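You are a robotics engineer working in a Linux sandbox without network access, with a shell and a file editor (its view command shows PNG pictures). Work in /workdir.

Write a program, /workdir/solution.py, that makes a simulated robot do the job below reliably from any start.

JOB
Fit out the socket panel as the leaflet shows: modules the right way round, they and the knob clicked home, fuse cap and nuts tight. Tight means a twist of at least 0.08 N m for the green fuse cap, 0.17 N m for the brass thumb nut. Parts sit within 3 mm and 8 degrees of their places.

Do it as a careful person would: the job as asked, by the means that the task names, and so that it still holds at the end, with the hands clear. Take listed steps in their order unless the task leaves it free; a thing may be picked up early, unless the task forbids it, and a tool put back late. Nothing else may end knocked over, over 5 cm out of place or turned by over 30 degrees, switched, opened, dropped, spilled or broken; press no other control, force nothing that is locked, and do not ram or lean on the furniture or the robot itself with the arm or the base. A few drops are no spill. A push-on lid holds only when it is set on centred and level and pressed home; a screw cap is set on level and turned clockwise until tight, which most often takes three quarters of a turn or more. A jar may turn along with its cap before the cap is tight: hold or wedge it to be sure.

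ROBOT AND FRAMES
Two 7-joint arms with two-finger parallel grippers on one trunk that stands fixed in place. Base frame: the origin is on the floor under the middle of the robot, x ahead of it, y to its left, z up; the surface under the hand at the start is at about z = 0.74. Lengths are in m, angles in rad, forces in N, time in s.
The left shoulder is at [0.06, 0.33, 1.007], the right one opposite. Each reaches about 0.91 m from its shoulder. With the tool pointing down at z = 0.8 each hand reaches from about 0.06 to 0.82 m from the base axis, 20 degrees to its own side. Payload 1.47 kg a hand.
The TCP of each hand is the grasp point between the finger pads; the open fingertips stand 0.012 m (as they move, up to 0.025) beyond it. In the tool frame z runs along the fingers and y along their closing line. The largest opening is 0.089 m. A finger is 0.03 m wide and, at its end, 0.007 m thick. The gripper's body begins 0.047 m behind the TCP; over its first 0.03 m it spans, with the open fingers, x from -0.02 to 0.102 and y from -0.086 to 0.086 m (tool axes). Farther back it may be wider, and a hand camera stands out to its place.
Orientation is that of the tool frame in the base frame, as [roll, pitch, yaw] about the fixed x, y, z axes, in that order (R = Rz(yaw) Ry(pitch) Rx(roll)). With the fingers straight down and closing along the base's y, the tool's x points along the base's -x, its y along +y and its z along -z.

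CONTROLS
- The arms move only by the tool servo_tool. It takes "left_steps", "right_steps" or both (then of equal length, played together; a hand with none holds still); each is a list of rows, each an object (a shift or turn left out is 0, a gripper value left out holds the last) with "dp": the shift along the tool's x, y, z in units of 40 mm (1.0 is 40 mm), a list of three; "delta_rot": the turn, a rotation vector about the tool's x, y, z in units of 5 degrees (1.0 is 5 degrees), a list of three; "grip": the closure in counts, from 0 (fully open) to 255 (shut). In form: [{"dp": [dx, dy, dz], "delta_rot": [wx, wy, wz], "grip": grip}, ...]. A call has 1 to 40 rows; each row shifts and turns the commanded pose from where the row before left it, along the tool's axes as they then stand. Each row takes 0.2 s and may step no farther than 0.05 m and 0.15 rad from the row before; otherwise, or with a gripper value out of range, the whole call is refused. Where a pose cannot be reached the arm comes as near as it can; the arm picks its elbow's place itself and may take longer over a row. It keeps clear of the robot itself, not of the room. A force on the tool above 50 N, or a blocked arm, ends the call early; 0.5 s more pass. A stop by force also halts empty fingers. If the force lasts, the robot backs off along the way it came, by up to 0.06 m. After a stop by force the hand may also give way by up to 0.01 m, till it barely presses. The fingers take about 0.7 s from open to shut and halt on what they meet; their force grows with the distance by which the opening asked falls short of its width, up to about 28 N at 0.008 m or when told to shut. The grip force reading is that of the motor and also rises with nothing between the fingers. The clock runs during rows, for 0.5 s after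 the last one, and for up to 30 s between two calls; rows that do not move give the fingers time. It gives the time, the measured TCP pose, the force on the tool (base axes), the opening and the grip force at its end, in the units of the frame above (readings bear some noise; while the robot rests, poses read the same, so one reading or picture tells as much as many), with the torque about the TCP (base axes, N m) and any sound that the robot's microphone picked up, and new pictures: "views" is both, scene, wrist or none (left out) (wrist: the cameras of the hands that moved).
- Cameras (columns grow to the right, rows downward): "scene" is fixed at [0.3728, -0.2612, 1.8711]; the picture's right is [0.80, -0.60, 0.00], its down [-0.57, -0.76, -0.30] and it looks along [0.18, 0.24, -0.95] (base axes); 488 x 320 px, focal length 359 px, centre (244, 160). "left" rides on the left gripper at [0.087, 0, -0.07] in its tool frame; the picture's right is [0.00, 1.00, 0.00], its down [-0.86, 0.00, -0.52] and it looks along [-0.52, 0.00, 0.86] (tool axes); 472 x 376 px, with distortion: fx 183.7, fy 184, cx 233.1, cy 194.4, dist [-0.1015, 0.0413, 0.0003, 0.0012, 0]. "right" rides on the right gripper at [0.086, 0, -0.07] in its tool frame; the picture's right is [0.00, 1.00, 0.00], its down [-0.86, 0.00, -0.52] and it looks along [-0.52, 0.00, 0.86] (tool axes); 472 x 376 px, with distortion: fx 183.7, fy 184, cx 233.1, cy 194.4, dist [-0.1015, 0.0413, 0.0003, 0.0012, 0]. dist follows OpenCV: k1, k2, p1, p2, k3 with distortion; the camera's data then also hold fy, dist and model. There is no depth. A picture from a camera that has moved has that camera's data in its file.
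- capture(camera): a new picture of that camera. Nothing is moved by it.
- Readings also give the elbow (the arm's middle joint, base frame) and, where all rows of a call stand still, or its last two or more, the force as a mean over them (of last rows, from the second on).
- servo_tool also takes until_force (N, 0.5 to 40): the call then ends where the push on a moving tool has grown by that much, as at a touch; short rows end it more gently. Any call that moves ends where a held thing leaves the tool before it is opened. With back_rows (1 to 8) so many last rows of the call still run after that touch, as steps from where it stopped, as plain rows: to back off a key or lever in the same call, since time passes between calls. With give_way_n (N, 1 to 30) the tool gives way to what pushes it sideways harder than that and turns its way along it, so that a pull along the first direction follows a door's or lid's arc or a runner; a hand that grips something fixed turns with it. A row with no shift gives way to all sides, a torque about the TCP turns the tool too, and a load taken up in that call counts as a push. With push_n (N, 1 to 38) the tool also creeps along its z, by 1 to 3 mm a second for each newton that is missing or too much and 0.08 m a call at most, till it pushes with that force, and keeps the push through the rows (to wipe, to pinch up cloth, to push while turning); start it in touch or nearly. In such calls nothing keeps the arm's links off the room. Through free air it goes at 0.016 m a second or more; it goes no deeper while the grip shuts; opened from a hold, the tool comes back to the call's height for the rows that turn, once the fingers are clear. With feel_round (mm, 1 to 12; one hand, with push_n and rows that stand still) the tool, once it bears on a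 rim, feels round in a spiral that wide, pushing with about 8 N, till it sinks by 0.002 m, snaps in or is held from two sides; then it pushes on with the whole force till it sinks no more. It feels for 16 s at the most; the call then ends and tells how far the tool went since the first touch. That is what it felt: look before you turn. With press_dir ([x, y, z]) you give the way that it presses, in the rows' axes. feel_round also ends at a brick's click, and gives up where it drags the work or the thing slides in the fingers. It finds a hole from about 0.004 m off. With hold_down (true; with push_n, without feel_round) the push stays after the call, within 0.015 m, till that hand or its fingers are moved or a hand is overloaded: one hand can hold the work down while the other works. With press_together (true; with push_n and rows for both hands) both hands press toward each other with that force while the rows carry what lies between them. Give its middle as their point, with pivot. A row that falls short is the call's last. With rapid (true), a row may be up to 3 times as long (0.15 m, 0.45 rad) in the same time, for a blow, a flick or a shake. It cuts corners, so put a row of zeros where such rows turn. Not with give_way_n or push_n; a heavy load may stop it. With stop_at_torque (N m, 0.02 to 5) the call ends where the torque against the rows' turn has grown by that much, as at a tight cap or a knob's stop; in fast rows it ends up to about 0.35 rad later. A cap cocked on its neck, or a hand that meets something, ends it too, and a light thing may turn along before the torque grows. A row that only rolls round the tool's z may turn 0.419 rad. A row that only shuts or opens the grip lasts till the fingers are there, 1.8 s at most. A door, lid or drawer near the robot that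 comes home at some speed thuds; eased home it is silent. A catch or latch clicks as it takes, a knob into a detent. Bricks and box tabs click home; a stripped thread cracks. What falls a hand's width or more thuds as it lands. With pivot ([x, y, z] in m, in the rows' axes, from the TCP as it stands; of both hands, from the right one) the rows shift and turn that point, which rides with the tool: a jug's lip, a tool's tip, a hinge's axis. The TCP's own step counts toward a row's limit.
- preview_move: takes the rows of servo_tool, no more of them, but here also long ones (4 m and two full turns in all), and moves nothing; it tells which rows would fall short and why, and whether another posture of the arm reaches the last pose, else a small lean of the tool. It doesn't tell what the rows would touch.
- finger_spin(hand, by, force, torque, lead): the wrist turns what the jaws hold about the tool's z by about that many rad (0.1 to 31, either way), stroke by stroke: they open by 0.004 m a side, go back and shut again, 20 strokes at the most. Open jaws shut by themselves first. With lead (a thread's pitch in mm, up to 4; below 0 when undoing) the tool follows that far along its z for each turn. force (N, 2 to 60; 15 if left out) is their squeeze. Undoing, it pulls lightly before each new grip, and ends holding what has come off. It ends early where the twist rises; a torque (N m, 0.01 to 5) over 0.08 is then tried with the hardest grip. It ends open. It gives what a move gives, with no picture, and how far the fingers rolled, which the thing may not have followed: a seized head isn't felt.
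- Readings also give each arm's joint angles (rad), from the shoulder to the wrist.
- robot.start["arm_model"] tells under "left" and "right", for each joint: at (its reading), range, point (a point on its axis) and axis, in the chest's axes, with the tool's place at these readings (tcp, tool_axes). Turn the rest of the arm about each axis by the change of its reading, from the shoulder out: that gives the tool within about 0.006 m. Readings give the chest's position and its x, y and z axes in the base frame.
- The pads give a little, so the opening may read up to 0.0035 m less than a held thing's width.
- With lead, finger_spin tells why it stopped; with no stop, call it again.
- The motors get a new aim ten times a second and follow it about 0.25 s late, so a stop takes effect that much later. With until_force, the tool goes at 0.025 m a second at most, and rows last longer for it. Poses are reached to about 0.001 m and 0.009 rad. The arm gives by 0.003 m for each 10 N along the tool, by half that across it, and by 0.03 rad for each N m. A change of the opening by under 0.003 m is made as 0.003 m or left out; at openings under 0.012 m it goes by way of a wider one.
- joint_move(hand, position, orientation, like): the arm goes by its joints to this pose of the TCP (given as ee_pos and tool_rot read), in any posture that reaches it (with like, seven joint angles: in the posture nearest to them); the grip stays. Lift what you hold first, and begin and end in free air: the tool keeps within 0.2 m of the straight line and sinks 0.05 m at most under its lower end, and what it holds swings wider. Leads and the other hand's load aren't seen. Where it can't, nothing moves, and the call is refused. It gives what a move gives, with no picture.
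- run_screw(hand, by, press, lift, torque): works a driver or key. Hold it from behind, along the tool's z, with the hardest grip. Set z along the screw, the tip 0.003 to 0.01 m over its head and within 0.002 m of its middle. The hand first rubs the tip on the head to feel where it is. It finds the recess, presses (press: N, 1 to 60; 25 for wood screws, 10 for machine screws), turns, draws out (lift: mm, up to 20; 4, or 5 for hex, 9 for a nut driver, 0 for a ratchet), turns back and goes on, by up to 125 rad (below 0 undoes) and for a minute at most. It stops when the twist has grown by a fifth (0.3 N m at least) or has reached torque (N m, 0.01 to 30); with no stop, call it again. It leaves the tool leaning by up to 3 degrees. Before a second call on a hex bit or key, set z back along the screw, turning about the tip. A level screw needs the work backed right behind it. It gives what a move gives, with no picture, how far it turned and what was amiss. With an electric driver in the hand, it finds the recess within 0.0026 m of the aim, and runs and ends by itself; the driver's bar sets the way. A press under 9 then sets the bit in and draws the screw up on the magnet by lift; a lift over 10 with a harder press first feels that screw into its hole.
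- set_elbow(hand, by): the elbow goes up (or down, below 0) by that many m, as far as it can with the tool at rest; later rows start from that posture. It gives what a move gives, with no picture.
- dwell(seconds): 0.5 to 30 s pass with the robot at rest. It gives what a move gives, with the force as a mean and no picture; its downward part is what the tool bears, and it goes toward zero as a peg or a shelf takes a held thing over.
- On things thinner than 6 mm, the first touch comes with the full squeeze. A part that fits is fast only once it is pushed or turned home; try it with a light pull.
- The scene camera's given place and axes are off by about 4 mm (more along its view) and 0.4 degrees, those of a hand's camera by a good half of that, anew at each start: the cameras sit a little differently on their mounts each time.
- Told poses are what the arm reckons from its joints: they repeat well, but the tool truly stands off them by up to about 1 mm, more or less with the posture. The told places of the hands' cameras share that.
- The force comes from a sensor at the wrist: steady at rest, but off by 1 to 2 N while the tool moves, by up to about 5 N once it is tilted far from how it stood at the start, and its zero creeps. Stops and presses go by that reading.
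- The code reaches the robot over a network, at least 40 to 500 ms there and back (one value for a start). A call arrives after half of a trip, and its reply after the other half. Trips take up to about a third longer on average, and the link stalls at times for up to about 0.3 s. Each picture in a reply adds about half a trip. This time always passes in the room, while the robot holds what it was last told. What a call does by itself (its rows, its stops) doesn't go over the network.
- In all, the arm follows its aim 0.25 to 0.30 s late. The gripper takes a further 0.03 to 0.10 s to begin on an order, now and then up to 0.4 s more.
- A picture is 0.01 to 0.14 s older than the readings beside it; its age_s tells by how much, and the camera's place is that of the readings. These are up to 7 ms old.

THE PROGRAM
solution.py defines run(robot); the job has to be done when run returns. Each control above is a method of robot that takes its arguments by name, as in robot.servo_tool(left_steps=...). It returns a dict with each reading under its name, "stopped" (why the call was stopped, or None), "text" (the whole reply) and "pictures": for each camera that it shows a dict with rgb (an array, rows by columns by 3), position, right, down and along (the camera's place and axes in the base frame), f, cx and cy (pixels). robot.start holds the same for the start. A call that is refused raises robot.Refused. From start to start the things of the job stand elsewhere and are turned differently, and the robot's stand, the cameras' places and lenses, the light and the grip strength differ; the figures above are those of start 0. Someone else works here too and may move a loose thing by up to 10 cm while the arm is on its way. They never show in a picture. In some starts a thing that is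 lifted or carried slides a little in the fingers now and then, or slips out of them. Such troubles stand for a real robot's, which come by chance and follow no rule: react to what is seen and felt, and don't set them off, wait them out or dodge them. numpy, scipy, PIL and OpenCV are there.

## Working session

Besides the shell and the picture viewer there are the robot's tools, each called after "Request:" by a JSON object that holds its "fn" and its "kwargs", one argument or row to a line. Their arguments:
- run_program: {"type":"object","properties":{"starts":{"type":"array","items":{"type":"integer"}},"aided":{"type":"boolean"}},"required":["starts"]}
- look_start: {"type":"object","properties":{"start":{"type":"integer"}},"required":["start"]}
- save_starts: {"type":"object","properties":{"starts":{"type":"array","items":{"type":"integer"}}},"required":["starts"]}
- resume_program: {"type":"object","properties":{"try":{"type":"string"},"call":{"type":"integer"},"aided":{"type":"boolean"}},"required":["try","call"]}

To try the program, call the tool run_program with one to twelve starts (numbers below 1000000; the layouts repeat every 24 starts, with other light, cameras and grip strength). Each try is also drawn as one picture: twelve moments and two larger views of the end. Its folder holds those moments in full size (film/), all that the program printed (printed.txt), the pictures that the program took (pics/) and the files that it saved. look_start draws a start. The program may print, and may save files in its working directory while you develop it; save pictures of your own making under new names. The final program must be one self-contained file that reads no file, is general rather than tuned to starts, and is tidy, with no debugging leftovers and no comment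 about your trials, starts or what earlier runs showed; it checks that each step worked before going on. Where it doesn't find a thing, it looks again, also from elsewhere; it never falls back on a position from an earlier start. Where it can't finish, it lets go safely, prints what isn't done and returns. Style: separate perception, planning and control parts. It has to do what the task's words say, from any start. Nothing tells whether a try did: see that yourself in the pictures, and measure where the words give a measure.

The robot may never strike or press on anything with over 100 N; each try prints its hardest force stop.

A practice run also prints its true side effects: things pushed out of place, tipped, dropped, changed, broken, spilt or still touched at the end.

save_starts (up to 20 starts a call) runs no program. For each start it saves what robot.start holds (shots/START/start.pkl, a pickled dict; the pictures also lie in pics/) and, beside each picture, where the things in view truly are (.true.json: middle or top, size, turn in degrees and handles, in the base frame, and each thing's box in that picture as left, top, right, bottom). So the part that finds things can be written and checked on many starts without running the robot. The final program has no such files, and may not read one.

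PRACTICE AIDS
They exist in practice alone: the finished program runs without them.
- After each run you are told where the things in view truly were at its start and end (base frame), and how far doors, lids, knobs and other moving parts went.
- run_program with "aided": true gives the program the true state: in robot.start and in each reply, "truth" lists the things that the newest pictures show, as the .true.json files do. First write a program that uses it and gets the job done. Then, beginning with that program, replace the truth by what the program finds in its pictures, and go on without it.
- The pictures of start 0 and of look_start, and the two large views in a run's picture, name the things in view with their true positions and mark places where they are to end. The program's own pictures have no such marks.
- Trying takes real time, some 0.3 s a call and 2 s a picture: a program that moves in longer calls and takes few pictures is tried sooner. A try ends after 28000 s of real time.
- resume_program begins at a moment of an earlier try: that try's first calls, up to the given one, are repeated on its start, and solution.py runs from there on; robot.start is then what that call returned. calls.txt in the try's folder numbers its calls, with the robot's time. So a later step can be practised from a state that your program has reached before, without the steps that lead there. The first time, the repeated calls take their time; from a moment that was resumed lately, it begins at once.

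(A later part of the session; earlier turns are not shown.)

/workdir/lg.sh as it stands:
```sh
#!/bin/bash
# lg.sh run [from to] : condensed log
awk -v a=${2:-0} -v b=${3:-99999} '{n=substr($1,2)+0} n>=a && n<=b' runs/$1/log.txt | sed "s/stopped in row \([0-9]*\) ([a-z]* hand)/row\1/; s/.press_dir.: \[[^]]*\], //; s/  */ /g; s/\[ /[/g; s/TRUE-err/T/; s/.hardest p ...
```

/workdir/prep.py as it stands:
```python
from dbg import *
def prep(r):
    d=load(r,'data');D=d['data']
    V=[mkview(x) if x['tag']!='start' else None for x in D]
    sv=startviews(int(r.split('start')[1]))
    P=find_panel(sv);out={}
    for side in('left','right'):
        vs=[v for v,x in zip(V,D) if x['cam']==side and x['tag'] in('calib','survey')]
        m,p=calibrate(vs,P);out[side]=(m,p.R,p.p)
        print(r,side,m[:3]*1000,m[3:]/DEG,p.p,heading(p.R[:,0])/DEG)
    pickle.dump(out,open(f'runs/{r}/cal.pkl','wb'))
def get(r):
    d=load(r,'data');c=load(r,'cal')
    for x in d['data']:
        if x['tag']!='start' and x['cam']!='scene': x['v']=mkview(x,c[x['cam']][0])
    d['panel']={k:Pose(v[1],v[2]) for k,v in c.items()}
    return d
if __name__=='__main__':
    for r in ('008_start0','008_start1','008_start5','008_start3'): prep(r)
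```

```bash
cd /workdir && cat src/50_job.py
```

```text
# ======================================================================================================
# The job
# ======================================================================================================

PARTS = {SOCKET: 3, CHARGER: 1, TIMER: 1, WHITE_SWITCH: 4, RED_SWITCH: 1, PILOT: 1, KNOB: 1, FUSE_STAND: 1,
         CAP: 1, NARROW_PLATE: 1, WIDE_PLATE: 1, NUT: 4}

# For the left hand, in the panel's frame: the TCP's place and height, the hand's twist and its lean.
SURVEY = [(-0.12, 0.10, 0.90, 110, 0), (0.02, 0.07, 0.90, 10, 0), (0.04, 0.18, 0.90, -110, 0),
          (0.24, 0.39, 0.90, 0, 30), (0.06, 0.34, 0.90, 0, 30), (-0.12, 0.32, 0.90, 0, 15)]


class GivenUp(Exception):
    """A step cannot be done."""


class Job:
    def __init__(self, robot):
        self.robot = robot
        self.arms = {side: Arm(robot, side) for side in SIDES}
        self.wanted = dict(PARTS)
        self.bench = None
        self.done = []
        self.held = None  # the part in a hand, with its grasp

    # ---- getting about

    def travel(self, arm, goal, room, opening=None, load=None):
        """Brings the arm to the goal, with the other one parked. load holds the points of a held part."""
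        for other in self.arms.values():
            if other is not arm:
                self.park(other, room)
        self.route(arm, goal, room, opening, load)

    @staticmethod
    def route(arm, goal, room, opening=None, load=None):
        route = plan_route(arm.chain, arm.joints, arm.pose, goal, room, opening or arm.opening, load)
        if route is None:
            raise Mishap(f"there is no clear way for the {arm.side} arm")
        rise, swings = route
        if rise:
            arm.rise(rise)
        if opening and abs(opening - arm.opening) > 2 * MM:
            arm.set_opening(opening)
        for pose, joints in swings:
            arm.swing(pose, joints)
        if arm.aim.p[2] > goal.p[2]:
            arm.move(goal, rest=1)
        arm.trim(goal, 4 * MM, 3 * DEG, 1)

    def park(self, arm, room):
        if not arm.parked:
            self.route(arm, Pose(hand_turn(0, 0), (0.33, SHOULDERS[arm.side][1], 1.0)), room)
            arm.parked = True

    # ---- looking

    def look_round(self, arm):
        """Views of this arm's half of the bench and of the panel."""
        room, views = Room(self.bench), []
        mirror = 1 if arm.side == "left" else -1
        for far, left, z, twisted, lean in SURVEY:
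            place = np.r_[self.bench.panel((far, mirror * left, 0))[:2], z]
            yaw = azimuth(arm.side, place) + mirror * twisted * DEG
            self.travel(arm, Pose(hand_turn(yaw, lean * DEG), place), room, FULL_OPENING)
            views.append(arm.look())
        return views

    def survey(self):
        """Finds the panel, calibrates the hand cameras on it, and finds the parts."""
        views = [View(self.robot.start["pictures"]["scene"])] + [arm.start_view for arm in self.arms.values()]
        for arm in self.arms.values():
            place = np.array([0.42, 0.8 * SHOULDERS[arm.side][1], 1.04])
            towards = azimuth(arm.side, place)
            arm.move(Pose(turn(wrap(towards - azimuth(arm.side, arm.aim.p)) * EZ) @ arm.aim.R, place))
            ready = Pose(hand_turn(towards, 0), place)
            arm.swing(ready, arm.chain.posture(ready))
        panel = find_panel(views) or find_panel(views + [arm.look() for arm in self.arms.values()])
        if panel is None:
            raise GivenUp("the panel was not found")
        self.bench, views, panels = Bench(panel), [], []
        for arm in self.arms.values():
            own = self.look_round(arm)
            arm.mount, panel = calibrate(own, self.bench.panel)
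            views += own
            panels.append(np.r_[panel.p, heading(panel.R[:, 0])])
        self.bench = Bench(level_pose(*np.mean(panels, axis=0)))
        self.bench.find_parts(self.wanted, views)
        self.bench.find_surroundings(views)

    def look_at(self, point, direction, distance):
        room = Room(self.bench)
        side, pose = plan_look(point, unit(direction), distance, self.arms["left"].camera, room)
        self.travel(self.arms[side], pose, room, FULL_OPENING)
        return self.arms[side].look()

    def search(self, kind, near):
        """Looks for parts of the kind: first around the point near, then all over the bench."""
        wanted, known = {kind: self.wanted[kind]}, len(self.bench.of_kind(kind))
        if near is not None:
            views = []
            for direction in ((-0.2, 0.3, 1), (0.2, -0.3, 1)):
                views.append(self.look_at(np.r_[near[:2], TABLE_Z], direction, 0.26))
                self.bench.find_parts(wanted, views)
                if len(self.bench.of_kind(kind)) > known:
                    return
        views = [view for arm in self.arms.values() for view in self.look_round(arm)]
        self.bench.find_parts(wanted, views)

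    def lose(self, part):
        """Forgets a part that is not where it was thought to be, and looks for it."""
        self.bench.loose.remove(part)
        self.search(part.kind, part.centre)

    def inspect(self, part):
        """Looks at the part from one side after another until its way round is known."""
        for _ in range(6):
            if part.sure:
                return
            face = part.pose.R[:, 2]
            if not part.kind.marks:
                direction = EZ + (0.7 * unit(SHOULDERS["left"] - part.centre) if abs(face[2]) > 0.5 else 0)
            elif face[2] < -0.5:
                break
            else:
                direction = 1.2 * EZ + face
            if not find_again(part, self.look_at(part.centre, direction, 0.16)):
                self.lose(part)
                raise Mishap(f"the {part.kind.name} is not where it was")
            orient(part)

    # ---- taking and putting down

    def confirm(self, part, view):
        """Checks in a view from close by that the part still lies where and as it was planned."""
        before = part.pose
        if not find_again(part, view):
            self.lose(part)
            raise Mishap(f"the {part.kind.name} is not where it was")
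        if np.linalg.norm(part.pose.p - before.p) > 7 * MM:
            part.views, part.sure = [view], part.kind in PLATES
            raise Mishap(f"the {part.kind.name} has been moved")
        if part.kind.marks and part.upright and face_evidence(part.kind, part.pose, [view]) < 0:
            part.views = [view]
            orient(part)
            if np.linalg.norm(turn_vector(before.R.T @ part.pose.R)) > 30 * DEG:
                raise Mishap(f"the {part.kind.name} lies another way round")

    def pick(self, part, grasp, room):
        """Takes the part and lifts it. The fuse is taken from its stand, which stays."""
        arm = self.arms[grasp.side]
        self.travel(arm, (part.pose * grasp.hold).shifted(HOVER * EZ), room, grasp.opening)
        stand = None if part in self.bench.loose else self.bench.of_kind(FUSE_STAND)[0]
        self.confirm(stand or part, arm.look())
        if stand:
            part.pose.p = stand.pose(FUSE_IN_STAND.p)
        goal = part.pose * grasp.hold
        above = goal.shifted((part.corners[:, 2].max() + 6 * MM - goal(finger_points(grasp.opening))[:, 2].min()) * EZ)
        arm.move(above, rest=1)
        arm.trim(above)
        if arm.feel_down(goal, 5):
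            if arm.pose.p[2] - goal.p[2] > 3 * MM:
                raise Mishap(f"the fingers met something on their way to the {part.kind.name}")
            arm.rise(MM)
        arm.set_opening(0)
        if abs(arm.opening - grasp.width) > (0.5 * grasp.width if grasp.askew else 3 * MM):
            arm.set_opening(max(grasp.opening, arm.opening + 4 * MM))
            raise Mishap(f"the fingers did not close on the {part.kind.name} as planned")
        stood_off = goal.R.T @ (arm.pose.p - goal.p) * (1, 0, 1)  # the pads centre the part between them
        grasp.hold, grasp.width = grasp.hold * Pose(p=stood_off), arm.opening
        self.held = part, grasp
        if stand:
            self.bench.loose.remove(stand)
            self.bench.fixtures.append((FUSE_STAND.body, stand.pose))
            self.bench.loose.append(part)
            self.wanted[FUSE] = self.wanted.pop(FUSE_STAND)
        arm.rise(0.03)

    def carry(self, part, grasp, end, height, room):
        """Brings the held part to this height over its end pose and looks how it is held; gives the view."""
        arm = self.arms[grasp.side]
        load = grasp.hold.inverse()(part.kind.skin)
        self.travel(arm, end.shifted(height * EZ) * grasp.hold, room, load=load)
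        if arm.opening < 0.5 * grasp.width:
            raise Mishap(f"the {part.kind.name} has slipped out")
        view = arm.look()
        part.pose, match = find_held(part.kind, arm.pose * grasp.hold.inverse(), view)
        grasp.hold = part.pose.inverse() * arm.pose
        return view

    def let_go(self, grasp, gap):
        arm = self.arms[grasp.side]
        arm.set_opening(grasp.width + 2 * gap)
        self.held = None
        arm.rise()

    def set_down(self, part, grasp, end, room):
        """Puts the held part on the bench."""
        arm = self.arms[grasp.side]
        self.carry(part, grasp, end, 0.03, room)
        goal, floor = end * grasp.hold, end(part.kind.body.corners)[:, 2].min()
        arm.move(goal.shifted(8 * MM * EZ))
        arm.feel_down(goal.shifted(-6 * MM * EZ), 3, 2 * MM)
        part.pose = resting(part.kind, end.R, (arm.pose * grasp.hold.inverse())(part.kind.body.centre), floor)
        part.views, part.sure = [], part.sure and not grasp.askew
        self.let_go(grasp, 6 * MM)
        if grasp.askew:
            self.lose(part)

    # ---- fitting

    def offer(self, part, grasp, seat, end, room):
        """Lowers the held part onto its seat until it bears; gives the tool's pose for the part fully home."""
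        arm, entry = self.arms[grasp.side], (seat.rim - seat.foot) * MM
        in_panel = self.bench.panel.inverse() * end
        view = self.carry(part, grasp, end, entry + 0.016, room)
        panel = self.bench.locate_panel(view, seat.pose.p, 0.3 if part.kind in PLATES else 0.11,
                                        [(part.kind.shape, part.pose)])
        home = panel * in_panel * grasp.hold
        above = home.shifted((entry + 4 * MM) * EZ)
        arm.move(above, step=0.01, rest=1)
        if part.kind in PLATES:
            arm.trim(above, 0.4 * MM, 0.15 * DEG, 4)
        else:
            arm.trim(above)
        arm.heard = ""
        arm.feel_down(home.shifted(-4 * MM * EZ), 4, 2 * MM)
        return home

    def insert(self, part, grasp, seat, end, room):
        """Brings the held part into the mouth of its seat; gives the height of the tool for the part fully home."""
        arm = self.arms[grasp.side]
        for _ in range(3):
            home = self.offer(part, grasp, seat, end, room).p[2]
            if arm.pose.p[2] - home > seat.entered * MM or seat.kind is NUT:
                arm.feel_in(10, 4)
            if arm.pose.p[2] - home < seat.entered * MM:
                return home
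            arm.rise(0.02)
        raise Mishap(f"{seat} did not go in")

    def click_home(self, seat, grasp, home):
        arm = self.arms[grasp.side]
        for _ in range(2):
            if "snap" not in arm.heard:
                arm.press(38, 2.6)
        arm.press(1, 1.6)
        self.let_go(grasp, 3.5 * MM)
        if "snap" not in arm.heard:
            raise GivenUp(f"{seat} did not click home")

    def screw_home(self, seat, grasp, home, room):
        arm, self.held = self.arms[grasp.side], None
        sweep = circle(grasp.width / MM + 40, 0) + (*arm.pose.p[:2], home - fingertip(grasp.width))
        lift = max(room.depth(room.tight, sweep) + MM, 0)  # the open fingers have to clear the neighbours
        if lift:
            arm.set_opening(grasp.width + 8 * MM)
            arm.rise(lift)
        turned, tight = 0.0, False
        for _ in range(6):
            rolled, tight = arm.spin(25, seat.pitch, seat.torque)
            turned += rolled
            if tight or arm.opening < 0.5 * grasp.width:
                break
        down = arm.pose.p[2] - lift - home < 2.5 * MM
        arm.rise()
        if not (tight and down):
            raise GivenUp(f"{seat} did not screw down")

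    def fit(self, part, grasp, seat, end, room):
        """Brings the held part home in its seat and lets go of it."""
        home = self.insert(part, grasp, seat, end, room)
        if seat.fastening == "click":
            self.click_home(seat, grasp, home)
        elif seat.fastening == "thread":
            self.screw_home(seat, grasp, home, room)
        else:
            self.let_go(grasp, 3.5 * MM)

    def next_part(self, seat):
        """The loose part for the seat; the fuse is given as it stands in its stand."""
        kind = FUSE_STAND if seat.kind is FUSE and FUSE_STAND in self.wanted else seat.kind
        if not self.bench.of_kind(kind):
            self.search(kind, None)
        if not self.bench.of_kind(kind):
            raise Mishap(f"the {seat.kind.name} was not found")
        in_front = np.array([self.bench.panel.p[0] - 0.16, 0, TABLE_Z])
        part = min(self.bench.of_kind(kind), key=lambda p: np.linalg.norm(p.centre - in_front))
        return Part(FUSE, part.pose * FUSE_IN_STAND, sure=True) if kind is FUSE_STAND else part

    def recover(self):
        """Lifts the hands clear; puts down a part that is still held, and looks for one that has fallen."""
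        for arm in self.arms.values():
            if not arm.parked:
                arm.aim = arm.pose
                arm.rise(0.03)
        if self.held:
            part, grasp = self.held
            arm, room = self.arms[grasp.side], Room(self.bench, part)
            part.pose = arm.pose * grasp.hold.inverse()
            if arm.opening < 0.5 * grasp.width:
                self.held = None
                self.lose(part)
                return
            lean = np.arcsin(np.clip(arm.pose.R[2, 0], -1, 1))
            places = plan_setting_down(part.kind, grasp, lean, room, 12)
            if places:
                grasp.askew = True
                self.set_down(part, grasp, places[0][1], room)

    def advance(self, seat, failed):
        """Makes the next move with a part for the seat; tells whether the part is now fitted.

        The pose that the hand is on its way to is kept in failed until it has done its work there.
        """
        part = self.next_part(seat)
        self.inspect(part)
        room = Room(self.bench, part if part in self.bench.loose else self.bench.of_kind(FUSE_STAND)[0], failed)
        move = plan_move(part, seat, room)
        if move is None:
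            raise GivenUp(f"the {part.kind.name} is out of reach")
        failed.append(part.pose * move.grasp.hold)
        self.pick(part, move.grasp, room)
        failed[-1] = move.end * move.grasp.hold
        if move.seats:
            self.fit(part, move.grasp, seat, move.end, room)
            self.bench.loose.remove(part)
        else:
            self.set_down(part, move.grasp, move.end, room)
        failed.pop()
        return move.seats

    def fill(self, seat):
        """Does one step of the leaflet."""
        troubled, failed = False, []
        for _ in range(12):
            try:
                if troubled:
                    self.recover()
                troubled = False
                if self.advance(seat, failed):
                    self.bench.fitted.append((seat.kind, seat.pose))
                    self.wanted[seat.kind] -= 1
                    self.done.append(seat)
                    return
            except Mishap as mishap:
                print(f"Trying again: {mishap}.")
                troubled = True
        raise GivenUp(f"{seat} could not be fitted")

    def finish(self):
        if self.bench:
            for arm in self.arms.values():
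                self.park(arm, Room(self.bench))


def run(robot):
    job = Job(robot)
    try:
        job.survey()
        for seat in LEAFLET:
            job.fill(seat)
    except (GivenUp, Mishap) as reason:
        print(f"Stopping: {reason}.")
    job.finish()
    left = [seat.kind.name for seat in LEAFLET if seat not in job.done]
    print("Not fitted: " + ", ".join(left) + "." if left else "The panel is fitted out.")
```

```bash
cd /workdir && ls runs && grep -n "=====" runs/015_start3/log.txt | cut -c1-120 && ALL=1 ./lg.sh 015_start3 455 480 | cut -c1-330
```

```text
004_start1
005_start1
006_start1
007_start1
008_start0
008_start1
008_start3
008_start5
009_start0
010_start0
011_start0
012_start0
013_start3
014_start0
015_start1
015_start2
015_start3
46:[30 49s] ===== the socket at 28 mm in the wide row real 64
75:[48 96s] ===== the socket at -28 mm in the wide row real 95
104:[66 122s] ===== the socket at -86 mm in the wide row real 118
131:[83 150s] ===== the charger at -142 mm in the wide row real 141
158:[100 176s] ===== the timer at 86 mm in the wide row real 162
208:[133 224s] ===== the white switch at -142 mm in the narrow row real 200
235:[150 250s] ===== the white switch at -86 mm in the narrow row real 221
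263:[168 279s] ===== the white switch at -28 mm in the narrow row real 248
292:[187 322s] ===== the white switch at 28 mm in the narrow row real 290
320:[205 356s] ===== the pilot light at 86 mm in the narrow row real 321
414:[266 454s] ===== the red switch at 142 mm in the narrow row real 399
448:[287 483s] ===== the timer knob at 86 mm in the wide row real 423
500:[321 531s] ===== the fuse at 142 mm in the wide row real 467
525:[336 550s] ===== the fuse cap at 142 mm in the wide row real 484
573:[367 660s] ===== the narrow plate at 0 mm in the narrow row real 584
603:[387 688s] ===== the wide plate at 0 mm in the wide row real 610
653:[421 733s] ===== the thumb nut at -190 mm in the narrow row real 659
683:[440 928s] ===== the thumb nut at -190 mm in the wide row real 852
733:[474 1138s] ===== the thumb nut at 190 mm in the narrow row real 1117
455 r 1 p [400. -2.5 814.1] F [-0.8 1. 0.1] w40.0 
456 joint r 0 p [402.7 1.5 813.9] F [-1.3 0.5 0.3] w40.0 
456 TRIM d[0.2 0.8 0.6] r[-0.11, -0.02, 0.03] -> d[0.2 0.8 0.6] r[-0.11, -0.02, 0.03]
457 view 63 right
457 AGAIN True 0.62/0.95 d[0.3 0.5 0. ] r[0.0, 0.0, 0.0] T [0.8 1.2 0.5] yaw 104.0 tilt 0 foot 0.74
458 r 2 p [402.8 0.9 783. ] F [-1.2 0.8 0.1] w40.0 
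458 TRIM d[0. -0.3 -0.4] r[-0.19, 0.06, -0.09] -> d[0. -0.3 -0.4] r[-0.19, 0.06, -0.09]
459 r 4 {uf: 5} p [402.8 1.2 768.5] F [-1. 0.6 -0.1] w40.0 
460 r 1 p [402.7 1.1 768.4] F [-1.2 0.4 -0.2] w24.8 
461 r 2 p [402.4 0.9 798.4] F [-0.9 0.7 -0.6] w24.8 
462 r 2 p [403. 1.3 822.8] F [-1. 0.7 -0.5] w24.8 
463 joint r 0 p [596.1 -69. 846.6] F [-1.1 0.8 -0.6] w24.8 
464 r 2 p [595.8 -69.4 833.9] F [-0.5 0.9 -0.4] w24.8 
464 TRIM d[0.1 0.1 -0.5] r[-0.11, 0.09, 0.23] -> d[0.1 0.1 -0.5] r[-0.11, 0.09, 0.23]
465 view 64 right
465 HELD 0.49 tool d [-0.1 -0.1 -0. ] r [-0. -0. 0.] T [0.6 0.6 0. ] yaw 149.0 tilt 0 foot 0.805
465 PANEL [0.3 0.1 -0. ] -0.08
466 r 3 p [596. -69.3 822.7] F [-0.8 0.5 -0.3] w24.8 
466 TRIM d[-0.1 -0.1 0.3] r[0.0, -0.03, 0.31] -> d[-0.1 -0.1 0.3] r[0.0, -0.03, 0.31]
467 r 10 {uf: 4} p [596.4 -69.1 811.5] F [-1.4 1. 0.2] w24.8 [row8: TOUCH]
467 OFFERED d[0.3 0.1 5.1] r[0.0, -0.03, 0.31]
468 r 5 {push_n: 10, feel_round: 4} p [596. -69.8 809.8] F [-0.1 -0.3 12.2] w24.8 [the right went: [-0.0003, -0.0007, -0.002]]
469 r 1 p [596. -69.8 809.7] F [-1.3 0.5 0.4] w32.8 
470 r 1 p [592.1 -71. 805.5] F [-0.3 0.7 -0.5] w33.2 
471 finge r 0 {by: 25, lead: 0.8, torque: 0.26} p [596.3 -69.8 805.1] F [-0.5 -1.7 -0.8] w36.8 [fingers rolled: 20.071, strokes: 7]
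472 finge r 0 {by: 25, lead: 0.8, torque: 0.26} p [596.5 -69.4 803.9] F [-0.3 -0.9 -0.8] w36.0 [fingers rolled: 15.708, strokes: 6]
473 finge r 0 {by: 25, lead: 0.8, torque: 0.26} p [596.3 -68.5 803.7] F [-1.3 0.4 -0.1] w36.4 [fingers rolled: 1.71, strokes: 4, stopped: the twist at the wrist rose to the torque asked for]
474 r 3 p [596.4 -69. 848.8] F [-1.2 0.3 0. ] w36.4 
474 ===== the thumb nut at 190 mm in the narrow row real 1117
474 PLAN right (840.9 -135.6 770.9 tw15 ln30) w25/39 -> (403.0 -3.9 770.9 tw105 ln30) relay 1.23
475 r 1 p [596.5 -68.9 848.7] F [-1.2 0.4 0.1] w39.2 
476 joint r 0 p [841.1 -135.5 816.2] F [-1.5 0.5 0.3] w39.2 
476 TRIM d[0.2 0.1 0.3] r[0.27, 0.05, 0.05] -> d[0.2 0.1 0.3] r[0.27, 0.05, 0.05]
477 view 65 right
477 AGAIN True 0.64/0.59 d[0.1 -0.2 0. ] r[0.0, 0.0, 0.0] 
478 r 2 p [841.1 -136.1 788.2] F [-1.6 0.7 0.2] w39.2 
478 TRIM d[0.1 -0.3 0.6] r[0.0, -0.08, -0.01] -> d[0.1 -0.3 0.6] r[0.0, -0.08, -0.01]
479 r 5 {uf: 5} p [841. -135.6 770.5] F [-1.4 0.7 -0.4] w39.2 
480 r 1 p [841.1 -135.6 770.8] F [-1.2 0.6 0.3] w24.4 
```

```bash
cd /workdir && cat tagain.py; cat sv.py; cat tplan.py | head -50; cat tsur.py | head -40
```

```text
from dbg import *
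import sys,re,glob,collections
KINDS={k.name:k for k in list(PARTS)+[FUSE]}
NM={'socket':'socket','charger':'charger','timer':'timer module','white switch':'white switch','red switch':'red','pilot light':'pilot','timer knob':'knob','fuse stand':'cartridge','fuse':'cartridge','fuse cap':'cap','thumb nut':'nut','narrow plate':'narrow','wide plate':'wide'}
def cases(run,tag='AGAIN'):
    L=open(f'runs/{run}/log.txt').read().split('\n')
    for i,l in enumerate(L[:-3]):
        m=re.search(r' view (\d+)',l)
        if m and tag in L[i+1] and 'ORIENT' not in L[i+2]: yield int(m.group(1))
if __name__=='__main__':
  E=collections.defaultdict(list)
  for run in sys.argv[1:]:
    for k in cases(run):
        x=load(run,'v%03d'%k);v=mkview(x,x['mount'])
        n,R,p=min(x['loose'],key=lambda a:np.linalg.norm(a[2][:2]-x['p'][:2]));kind=KINDS[n];part=Part(kind,Pose(R,p),sure=True)
        T=[t for t in x['truth'] if NM[n] in t['name'] and np.linalg.norm(np.array(t['centre'][:2])-part.centre[:2])<.008]
        if not T or kind in PLATES: continue
        ok=find_again(part,v);e=(part.pose(kind.shape.centre)-T[0]['centre'])*1000;e=x['R'].T@(e*(1,1,0))
        E[n+('' if part.upright else ' L')].append(e[:2])
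        if not ok or np.linalg.norm(e)>2.5: print(run,k,n,ok,e.round(1),part.upright)
  for n,e in E.items(): print(n,len(e),'mean',np.mean(e,0).round(1),'sd',np.std(e,0).round(1))
# sv.py RUN id[:u,v,r] ... : tiles saved views
from dbg import *
import sys
ims=[]
for a in sys.argv[2:]:
    k,*b=a.split(':');x=load(sys.argv[1],'v%03d'%int(k));v=mkview(x,x['mount'])
    u,w,r=map(int,b[0].split(',')) if b else (236,188,150)
    ims.append(label(cv2.resize(draw(v,[],s=450/(2*r),box=(u-r,w-r,u+r,w+r),gain=170/np.percentile(v.image,85)),(450,450)),k))
tile(ims,min(3,len(ims)))
from tsur import *
def desc(m,part):
    a=part.pose*m.grasp.hold;b=m.end*m.grasp.hold;s=m.grasp.side
    f=lambda q:'(%d,%d tw%d ln%d)'%(q.p[0]*100,q.p[1]*100,twist(s,q)/DEG,round(np.arcsin(q.R[2,0])/DEG))
    return '%s%s%s w%d+%d g%.2f->%s%s %.2f'%(s[0].upper(),f(a),'ask' if m.grasp.askew else '',m.grasp.width*1000+.5,(m.grasp.opening-m.grasp.width)*500,m.grasp.cost,f(b),'FIT' if m.seats else '',m.cost)
if __name__=='__main__':
  for r in sys.argv[1:]:
    vs,P,T=survey(r)
    b=Bench(P);b.find_parts(dict(PARTS),vs);b.find_surroundings(vs);print(r,len(b.loose))
    for seat in LEAFLET:
        if seat.kind is FUSE:
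            st=b.of_kind(FUSE_STAND)[0];b.loose.remove(st);b.fixtures.append((FUSE_STAND.body,st.pose));b.loose.append(Part(FUSE,st.pose*FUSE_IN_STAND))
        if not b.of_kind(seat.kind): print('missing',seat);continue
        part=b.of_kind(seat.kind)[0];out=[];t0=time.time()
        for k in range(4):
            room=Room(b,part);m=plan_move(part,seat,room)
            if m is None: out.append('NONE');break
            out.append(desc(m,part));part.pose=m.end
            if m.seats: break
        b.loose.remove(part);b.fitted.append((seat.kind,seat.pose));print(' ',seat.kind.name[:8],'%.1fs'%(time.time()-t0),' | '.join(out))
from prep import *
import time,sys,glob,json,os
NM={'socket':'socket','charger':'charger','timer':'timer module','white switch':'white switch','red switch':'red','pilot light':'pilot','timer knob':'knob','fuse stand':'cartridge','fuse cap':'cap','thumb nut':'nut','narrow plate':'narrow','wide plate':'wide'}
def survey(r):
    if r.startswith('008'):
        d=get(r);return [x['v'] for x in d['data'] if x['tag'] in('calib','survey')],d['panel']['left'],d['truth']
    X=[load(r,'v%03d'%k) for k in range(12)];m={}
    for k in range(12,400):
        if len(m)==2 or not os.path.exists(f'runs/{r}/v{k:03d}.pkl'): break
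        x=load(r,'v%03d'%k);m[x['cam']]=x['mount'];P=Pose(*x['panel'])
    for side in SIDES:
        if side not in m: m[side]=calibrate([mkview(x) for x in X if x['cam']==side],P)[0]
    T={}
    for x in X:
        for t in x['truth']: T[tuple(np.round(t['centre'],2))]=t
    return [mkview(x,m[x['cam']]) for x in X],P,list(T.values())
if __name__=='__main__':
  for r in sys.argv[1:]:
    vs,P,T=survey(r);b=Bench(P);t0=time.time();b.find_parts(dict(PARTS),vs);out=[]
    for p in b.loose:
        t=[t for t in T if NM[p.kind.name] in t['name'] and np.linalg.norm(np.array(t['centre'][:2])-p.centre[:2])<.006]
        bad=''
        if not t: bad='?'
        elif p.kind not in PLATES and p.kind is not FUSE_STAND:
            t=t[0];dirv=p.pose.R[:,2] if t['tilt']>45 else -p.pose.R[:,1]
            if (t['tilt']<45)!=p.upright or (not(p.kind.round and p.upright) and abs(wrap(heading(dirv)-t['yaw']*DEG))>6*DEG): bad='!!' if p.sure else '~'
        out.append('%s%.2f%s'%(p.kind.name[:2]+p.kind.name[-1],p.match,bad))
    print(r,len(b.loose),'%.0fs'%(time.time()-t0),' '.join(out),'MISSING',[k.name for k in PARTS if len(b.of_kind(k))<PARTS[k]])
```

```bash
cd /workdir && for r in 014_start0 015_start1 015_start2 015_start3; do echo == $r; ALL=1 ./lg.sh $r | awk '/===== the (fuse cap|thumb)/{f=1} /===== the (narrow|wide)/{f=0} f' | grep "=====\|OFFERED\|feel_round\|finge\|PRINT" | sed 's/{by: 25, //; s/the twist at the wrist rose to the torque asked for/ROSE/; s/{push_n: 10, feel_round: 4}/FEEL/; s/fingers rolled/rolled/' | cut -c1-200; done
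```

```text
== 014_start0
1326 ===== the fuse cap at 142 mm in the wide row real 1782
1339 OFFERED d[-0.3 0.1 6.2] r[0.07, -0.08, 0.06]
1340 finge l 0 lead: 2, torque: 0.13} p [596.6 113.1 817.5] F [-0.2 -0.5 -0.1] w38.0 [rolled: 18.151, strokes: 8, stopped: ROSE]
1404 ===== the thumb nut at -190 mm in the narrow row real 2002
1428 PRINT Trying again: the right arm was row1: the held thing left the tool.
1462 OFFERED d[0.1 0.1 7.9] r[0.14, 0.27, -0.16]
1463 r 5 FEEL p [527.9 -219.6 811.1] F [0.4 0.1 0.4] w24.0 [the right went: [-0.0008, -0.0003, -0.0005], row5: SANK]
1464 finge r 0 lead: 1, torque: 0.26} p [528.1 -219.6 808.7] F [0.3 0.2 -0.5] w37.6 [rolled: 19.199, strokes: 7]
1465 finge r 0 lead: 1, torque: 0.26} p [528.2 -219.8 807.4] F [0.4 0.2 -0.2] w37.6 [rolled: 15.708, strokes: 6]
1466 finge r 0 lead: 1, torque: 0.26} p [528.3 -219.9 807.1] F [0.5 0.6 -0.4] w37.6 [rolled: 2.321, strokes: 3, stopped: ROSE]
1467 ===== the thumb nut at -190 mm in the wide row real 2257
1498 OFFERED d[-0.1 -0.3 4.7] r[0.11, -0.09, -0.27]
1499 r 5 FEEL p [595.4 -219.2 810.8] F [0.9 0.7 0.1] w24.4 [the right went: [-0.0004, -0.0002, -0.0009], row5: SANK]
1500 finge r 0 lead: 1, torque: 0.26} p [595.3 -219.3 808.8] F [0.3 0.4 -0.4] w37.6 [rolled: 20.42, strokes: 7]
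1501 finge r 0 lead: 1, torque: 0.26} p [595.6 -219.4 809. ] F [0. 0.2 -0.5] w57.6 [rolled: 15.708, strokes: 6]
1502 finge r 0 lead: 1, torque: 0.26} p [595.4 -218.9 810. ] F [-0.1 0.3 -0.6] w37.6 [rolled: 1.484, strokes: 3, stopped: ROSE]
1503 PRINT SKIP the thumb nut at -190 mm in the wide row did not screw down
1504 ===== the thumb nut at 190 mm in the narrow row real 2495
1512 PRINT Trying again: the left arm was row2: the held thing left the tool.
1527 PRINT Trying again: the left arm was stopped (left hand): the held thing left the tool.
1544 OFFERED d[0.8 0.3 4.8] r[0.1, 0.02, 0.14]
1545 r 5 FEEL p [527.5 159.3 810.6] F [-0.2 0.8 -0.3] w24.8 [the right went: [-0.0006, -0.0008, -0.0004], row5: SANK]
1546 finge r 0 lead: 1, torque: 0.26} p [528.1 159.8 808.6] F [-0.1 0.4 -0.4] w37.6 [rolled: 18.675, strokes: 7]
1547 finge r 0 lead: 1, torque: 0.26} p [528. 159.8 806.7] F [-0.1 0.5 -0.5] w37.6 [rolled: 15.708, strokes: 6]
1548 finge r 0 lead: 1, torque: 0.26} p [527.9 159.8 805.7] F [0.1 0.5 -0.5] w36.8 [rolled: 3.613, strokes: 4, stopped: ROSE]
1549 ===== the thumb nut at 190 mm in the wide row real 2716
1552 PRINT Trying again: the thumb nut has been moved.
1560 PRINT Trying again: the thumb nut has been moved.
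1571 PRINT Trying again: the thumb nut has been moved.
1613 PRINT Trying again: the thumb nut is not where it was.
1643 OFFERED d[0.4 0.3 4.9] r[0.05, -0.08, 0.02]
1644 l 5 FEEL p [595.9 161.7 810.5] F [-0.2 0.6 0.8] w24.4 [the left went: [-0.0003, 0.0002, -0.0006], row5: SANK]
1645 finge l 0 lead: 1, torque: 0.26} p [595.7 160.9 808.6] F [-0.1 0.1 0.2] w37.6 [rolled: 18.326, strokes: 7]
1646 finge l 0 lead: 1, torque: 0.26} p [596.1 160.9 807. ] F [-0.4 0.2 0.1] w37.6 [rolled: 15.708, strokes: 6]
1647 finge l 0 lead: 1, torque: 0.26} p [596.3 161.4 806.5] F [-0.7 0.3 -0.2] w37.6 [rolled: 3.875, strokes: 4, stopped: ROSE]
1649 PRINT Not fitted: white switch, white switch, white switch, white switch, thumb nut.
== 015_start1
543 ===== the fuse cap at 142 mm in the wide row real 750
556 OFFERED d[1.3 -0.7 6. ] r[0.09, -0.02, -0.08]
557 finge l 0 lead: 2, torque: 0.13} p [596.1 111.9 818.8] F [0.3 -0.2 -0.1] w38.0 [rolled: 18.291, strokes: 8, stopped: ROSE]
612 ===== the thumb nut at -190 mm in the narrow row real 910
626 OFFERED d[-0.1 -0.3 4.8] r[0.06, 0.13, 0.05]
627 r 5 FEEL p [528.7 -219.4 810.9] F [0.7 1.2 -0.5] w24.8 [the right went: [-0.0007, 0.0, -0.0005], row5: SANK]
630 finge r 0 lead: 0.8, torque: 0.26} p [528.2 -219.4 811.9] F [-0.1 0.9 -0.6] w37.5 [rolled: 19.199, strokes: 7]
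631 finge r 0 lead: 0.8, torque: 0.26} p [528.3 -219.3 810. ] F [-0.3 1.4 -0.4] w37.5 [rolled: 15.708, strokes: 6]
632 finge r 0 lead: 0.8, torque: 0.26} p [529.1 -218.9 809.7] F [-0.2 1.2 -0.4] w37.5 [rolled: 2.234, strokes: 3, stopped: ROSE]
633 ===== the thumb nut at -190 mm in the wide row real 1081
645 OFFERED d[-0. -0.2 5. ] r[0.0, -0.09, -0.15]
646 r 5 FEEL p [596.1 -218.9 810. ] F [0.1 1. -0.9] w24.8 [the right went: [0.0, 0.0003, -0.0011], row5: SANK]
649 finge r 0 lead: 0.8, torque: 0.26} p [595.6 -219.3 813.6] F [-0.6 1.2 -0.7] w37.2 [rolled: 20.42, strokes: 7]
650 finge r 0 lead: 0.8, torque: 0.26} p [596.4 -219.6 812.3] F [-0.7 1.4 -0.2] w37.5 [rolled: 15.708, strokes: 6]
651 finge r 0 lead: 0.8, torque: 0.26} p [596.2 -219.4 812.3] F [-0.7 1.1 -0.3] w37.5 [rolled: 1.501, strokes: 3, stopped: ROSE]
652 ===== the thumb nut at 190 mm in the narrow row real 1247
664 OFFERED d[0.1 -0.1 9. ] r[0.23, 0.06, 0.1]
665 r 5 FEEL p [528.9 161.2 811.1] F [-1.4 1.8 1.1] w24.5 [the right went: [-0.001, -0.0001, -0.0044], row5: SANK]
666 finge r 0 lead: 0.8, torque: 0.26} p [529.1 162.1 808. ] F [-0.5 1.4 -0.5] w37.5 [rolled: 18.675, strokes: 7]
667 finge r 0 lead: 0.8, torque: 0.26} p [529.1 160.6 805.5] F [-0.9 1.6 -0.4] w37.5 [rolled: 15.708, strokes: 6]
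668 finge r 0 lead: 0.8, torque: 0.26} p [528.9 160.9 804.4] F [-0.9 1.5 -0.4] w37.2 [rolled: 3.613, strokes: 4, stopped: ROSE]
669 ===== the thumb nut at 190 mm in the wide row real 1424
697 OFFERED d[0.3 0.1 8. ] r[0.05, 0.14, -0.02]
698 l 5 FEEL p [596.1 159.1 810.6] F [0.2 -0.9 -0.7] w24.5 [the left went: [-0.0013, 0.0003, -0.0043], row5: SANK]
701 finge l 0 lead: 0.8, torque: 0.26} p [595.8 159.4 836.9] F [-0.5 -0.6 -0.9] w0.0 [rolled: 0.0, strokes: 0, stopped: the jaws are shut, and hold nothing]
702 PRINT SKIP the thumb nut at 190 mm in the wide row did not screw down
702 PRINT Stopping: the thumb nut at 190 mm in the wide row did not screw down.
703 PRINT Not fitted: red switch, thumb nut.
== 015_start2
464 ===== the fuse cap at 142 mm in the wide row real 719
493 OFFERED d[0.4 -0.3 15.2] r[-0.08, 0.05, -0.13]
494 l 5 FEEL p [597.9 65.4 831.8] F [0.4 0.6 7.8] w24.7 [the left went: [0.0009, 0.0034, -0.0004]]
501 OFFERED d[0. -0.7 14.7] r[0.18, -0.1, -0.0]
502 l 5 FEEL p [598.1 60.4 831.4] F [0.2 -0.6 8.5] w24.7 [the left went: [-0.0003, -0.0002, -0.0003]]
509 OFFERED d[0.6 -0. 14.5] r[0.08, 0.09, 0.05]
510 l 5 FEEL p [600.2 61.6 831.4] F [0.3 2.5 8.5] w24.5 [the left went: [0.0009, 0.0008, -0.0002]]
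511 PRINT Trying again: the fuse cap at 142 mm in the wide row did not go in.
537 OFFERED d[0.7 -0.2 15.3] r[0.02, 0.11, 0.02]
538 l 5 FEEL p [596.6 57.3 825.2] F [0.4 0.7 1.5] w24.7 [the left went: [-0.0006, -0.005, -0.0064], row5: SANK]
545 OFFERED d[0.5 -0.2 5.8] r[0.09, -0.23, 0.11]
546 finge l 0 lead: 2, torque: 0.13} p [596.5 63.3 816.9] F [0.7 0.5 0. ] w37.2 [rolled: 18.483, strokes: 8, stopped: ROSE]
629 ===== the thumb nut at -190 mm in the narrow row real 1141
643 OFFERED d[-0. -0.1 4.9] r[-0.21, 0.12, 0.0]
644 r 5 FEEL p [528.4 -270.3 810.3] F [1.1 0.8 0.4] w24.5 [the right went: [-0.0009, -0.0005, -0.0006], row5: SANK]
645 finge r 0 lead: 0.8, torque: 0.26} p [528.2 -270. 808.7] F [0.9 0.1 0.2] w37.7 [rolled: 19.024, strokes: 7]
646 finge r 0 lead: 0.8, torque: 0.26} p [529.1 -269.1 807.4] F [1. 0.2 0.4] w37.7 [rolled: 15.708, strokes: 6]
647 finge r 0 lead: 0.8, torque: 0.26} p [530.2 -269.8 807.1] F [1. -0.1 0.2] w37.7 [rolled: 8.343, strokes: 7]
648 finge r 0 lead: 0.8, torque: 0.26} p [529. -269.3 806.9] F [0.8 0.1 -0.1] w37.7 [rolled: 0.017, strokes: 2, stopped: ROSE]
649 ===== the thumb nut at -190 mm in the wide row real 1377
661 OFFERED d[0. -0.3 5.2] r[-0.11, -0.09, 0.16]
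662 r 5 FEEL p [596. -270.5 809. ] F [2.6 -0.7 5.6] w24.7 [the right went: [-0.0002, -0.0003, -0.002]]
665 finge r 0 lead: 0.8, torque: 0.26} p [596.2 -269.8 810.3] F [1. -0.1 0.3] w37.7 [rolled: 20.42, strokes: 7]
666 finge r 0 lead: 0.8, torque: 0.26} p [596.1 -269.9 809.8] F [1.2 0. 0. ] w57.6 [rolled: 14.818, strokes: 7, stopped: ROSE]
667 ===== the thumb nut at 190 mm in the narrow row real 1539
680 OFFERED d[0.6 0.4 6.2] r[0.15, -0.02, -0.04]
681 r 5 FEEL p [528.3 109.4 811.9] F [1.5 0.2 0.3] w24.0 [the right went: [-0.0004, -0.0005, -0.0006], row5: SANK]
682 finge r 0 lead: 0.8, torque: 0.26} p [528.1 109.7 809.8] F [1.2 0.1 0. ] w37.7 [rolled: 18.85, strokes: 7]
683 finge r 0 lead: 0.8, torque: 0.26} p [528.6 110. 807.6] F [1.1 -0.1 0.2] w37.7 [rolled: 15.708, strokes: 6]
684 finge r 0 lead: 0.8, torque: 0.26} p [528.6 109.7 807.5] F [1. 0.2 0.2] w37.7 [rolled: 3.176, strokes: 4, stopped: ROSE]
685 ===== the thumb nut at 190 mm in the wide row real 1713
714 OFFERED d[0.1 -0.1 7.2] r[0.01, -0.02, 0.17]
715 l 5 FEEL p [595. 110.5 813.2] F [0.7 0.6 0.1] w24.7 [the left went: [-0.0019, 0.0003, -0.0004], row5: SANK]
718 finge l 0 lead: 0.8, torque: 0.26} p [594.8 110.2 839.8] F [1. 0.8 0. ] w0.0 [rolled: 0.0, strokes: 0, stopped: the jaws are shut, and hold nothing]
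719 PRINT SKIP the thumb nut at 190 mm in the wide row did not screw down
721 PRINT Not fitted: thumb nut.
== 015_start3
336 ===== the fuse cap at 142 mm in the wide row real 484
364 OFFERED d[1.6 -0. 5.9] r[0.21, -0.11, 0.03]
365 finge l 0 lead: 2, torque: 0.13} p [595.5 262.6 820.3] F [0.1 0.2 -0.2] w38.0 [rolled: 18.326, strokes: 8, stopped: ROSE]
366 PRINT SKIP the fuse cap at 142 mm in the wide row did not screw down
421 ===== the thumb nut at -190 mm in the narrow row real 659
435 OFFERED d[0.6 -0.4 4.9] r[-0.29, 0.1, 0.07]
436 r 5 FEEL p [529. -69.6 810.5] F [-0.3 1. 1.4] w24.4 [the right went: [-0.0008, -0.0007, -0.0007], row5: SANK]
437 finge r 0 lead: 0.8, torque: 0.26} p [528.5 -69.3 808.5] F [-0.5 0.9 0.1] w37.6 [rolled: 19.024, strokes: 7]
438 finge r 0 lead: 0.8, torque: 0.26} p [528.4 -69.4 806.9] F [-0.7 1. -0.1] w37.6 [rolled: 15.708, strokes: 6]
439 finge r 0 lead: 0.8, torque: 0.26} p [528.8 -69.4 807.2] F [-1.2 1. 0.3] w37.6 [rolled: 6.336, strokes: 5, stopped: ROSE]
440 ===== the thumb nut at -190 mm in the wide row real 852
467 OFFERED d[0.3 0.1 5.1] r[0.0, -0.03, 0.31]
468 r 5 FEEL p [596. -69.8 809.8] F [-0.1 -0.3 12.2] w24.8 [the right went: [-0.0003, -0.0007, -0.002]]
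471 finge r 0 lead: 0.8, torque: 0.26} p [596.3 -69.8 805.1] F [-0.5 -1.7 -0.8] w36.8 [rolled: 20.071, strokes: 7]
472 finge r 0 lead: 0.8, torque: 0.26} p [596.5 -69.4 803.9] F [-0.3 -0.9 -0.8] w36.0 [rolled: 15.708, strokes: 6]
473 finge r 0 lead: 0.8, torque: 0.26} p [596.3 -68.5 803.7] F [-1.3 0.4 -0.1] w36.4 [rolled: 1.71, strokes: 4, stopped: ROSE]
474 ===== the thumb nut at 190 mm in the narrow row real 1117
503 OFFERED d[0.2 -0. 4.8] r[0.13, -0.14, -0.2]
504 l 5 FEEL p [528.9 310.1 810.1] F [2. 0.3 -1.9] w24.0 [the left went: [0.0007, 0.0002, -0.0007], row5: SANK]
505 finge l 0 lead: 0.8, torque: 0.26} p [528.6 309.7 808.9] F [0.1 0.1 -0.6] w37.6 [rolled: 18.85, strokes: 7]
506 finge l 0 lead: 0.8, torque: 0.26} p [528.8 309.5 808.8] F [0.6 0.4 -0.7] w37.6 [rolled: 16.232, strokes: 6]
507 finge l 0 lead: 0.8, torque: 0.26} p [528.3 309.3 808.8] F [0.3 0.5 -0.7] w36.4 [rolled: 2.304, strokes: 3, stopped: ROSE]
508 PRINT SKIP the thumb nut at 190 mm in the narrow row did not screw down
508 PRINT Stopping: the thumb nut at 190 mm in the narrow row did not screw down.
510 PRINT Not fitted: fuse cap, thumb nut, thumb nut.
```

```bash
cd /workdir && ls runs/015_start2 | grep -v "^v[0-9]\|^state" ; ls runs/015_start2/film | head -20; ls runs/015_start2/pics | head -5; ls runs/015_start2/pics | wc -l; head -c 600 runs/015_start2/calls.txt; cat dbg.py; du -sh runs; df -h . | tail -1
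```

```text
calls.txt
film
film.png
log.txt
pics
printed.txt
solution.py
00_0s.png
01_42s.png
02_111s.png
03_176s.png
04_253s.png
05_356s.png
06_545s.png
07_749s.png
08_931s.png
09_1122s.png
10_1538s.png
11_1856s.png
000_left.json
000_left.png
000_right.json
000_right.png
000_scene.json
214
1 2.3 s servo_tool
2 6.7 s joint_move
3 8.1 s servo_tool
4 11.6 s joint_move
5 14.8 s joint_move
6 17.9 s joint_move
7 18.0 s capture
8 21.0 s joint_move
9 21.2 s capture
10 24.6 s joint_move
11 24.7 s capture
12 28.1 s joint_move
13 28.2 s capture
14 30.2 s joint_move
15 30.3 s capture
16 32.1 s joint_move
17 32.2 s capture
18 34.9 s joint_move
19 38.8 s joint_move
20 39.0 s capture
21 42.0 s joint_move
22 42.1 s capture
23 45.5 s joint_move
24 45.6 s capture
25 48.9 s joint_move
26 49.0 s capture
27 51.2 s joint_move
28 51.4 s capture
29 53.0 s joint_move
30 53.2 s capture
31 73.8 s servo_tofrom sol import *
import pickle
def load(run,k): return pickle.load(open(f'runs/{run}/{k}.pkl','rb'))
def mkview(x,mount=None):
    return View(x['pic'],mount,Pose(x['R'],x['p']) if 'p' in x else None,x.get('w'))
def draw(view,items,s=3,box=None,gain=1.4,flip=False):
    im=cv2.convertScaleAbs(cv2.resize(view.image[...,::-1],None,fx=s,fy=s,interpolation=cv2.INTER_CUBIC),alpha=gain)
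    for it in items:
        if len(it)==2: px=edges_in_view(it[0],it[1],view)[1]
        else: px=view.project(it[1](it[0].points))
        for u,v in (px+.5)*s: cv2.circle(im,(int(u),int(v)),1 if s>2.5 else 0,(0,0,255),-1)
    if box is not None:
        im=cv2.copyMakeBorder(im,600,600,600,600,0);b=(np.array(box)*s).astype(int)+600;w=int((box[2]-box[0])*s+.01);h=int((box[3]-box[1])*s+.01);im=im[b[1]:b[1]+h,b[0]:b[0]+w]
    return np.ascontiguousarray(im[::-1,::-1] if flip else im)
def around(view,p,r): 
    u,v=np.round(view.project(p)).astype(int);return (u-r,v-r,u+r,v+r)
def tile(ims,cols,out='v/a.png'):
    ims=list(ims)
    while len(ims)%cols: ims.append(ims[0]*0)
    cv2.imwrite(out,np.vstack([np.hstack(ims[j:j+cols]) for j in range(0,len(ims),cols)]))
def label(im,t): cv2.putText(im,t,(3,14),0,.5,(0,0,0),3);cv2.putText(im,t,(3,14),0,.5,(0,255,255),1);return im

def startviews(i):
    s=pickle.load(open(f'shots/{i}/start.pkl','rb'));V=[View(s['pictures']['scene'])]
    for k in ('left','right'): V.append(View(s['pictures'][k],None,Pose(Rotation.from_euler('xyz',s[k+'_tool_rot']).as_matrix(),s[k+'_ee_pos']),s[k+'_gripper_width']))
    return V
np.set_printoptions(precision=4,suppress=True,linewidth=200)
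662M	runs
/dev/vda        252G  2.1G   80G   3% /
```

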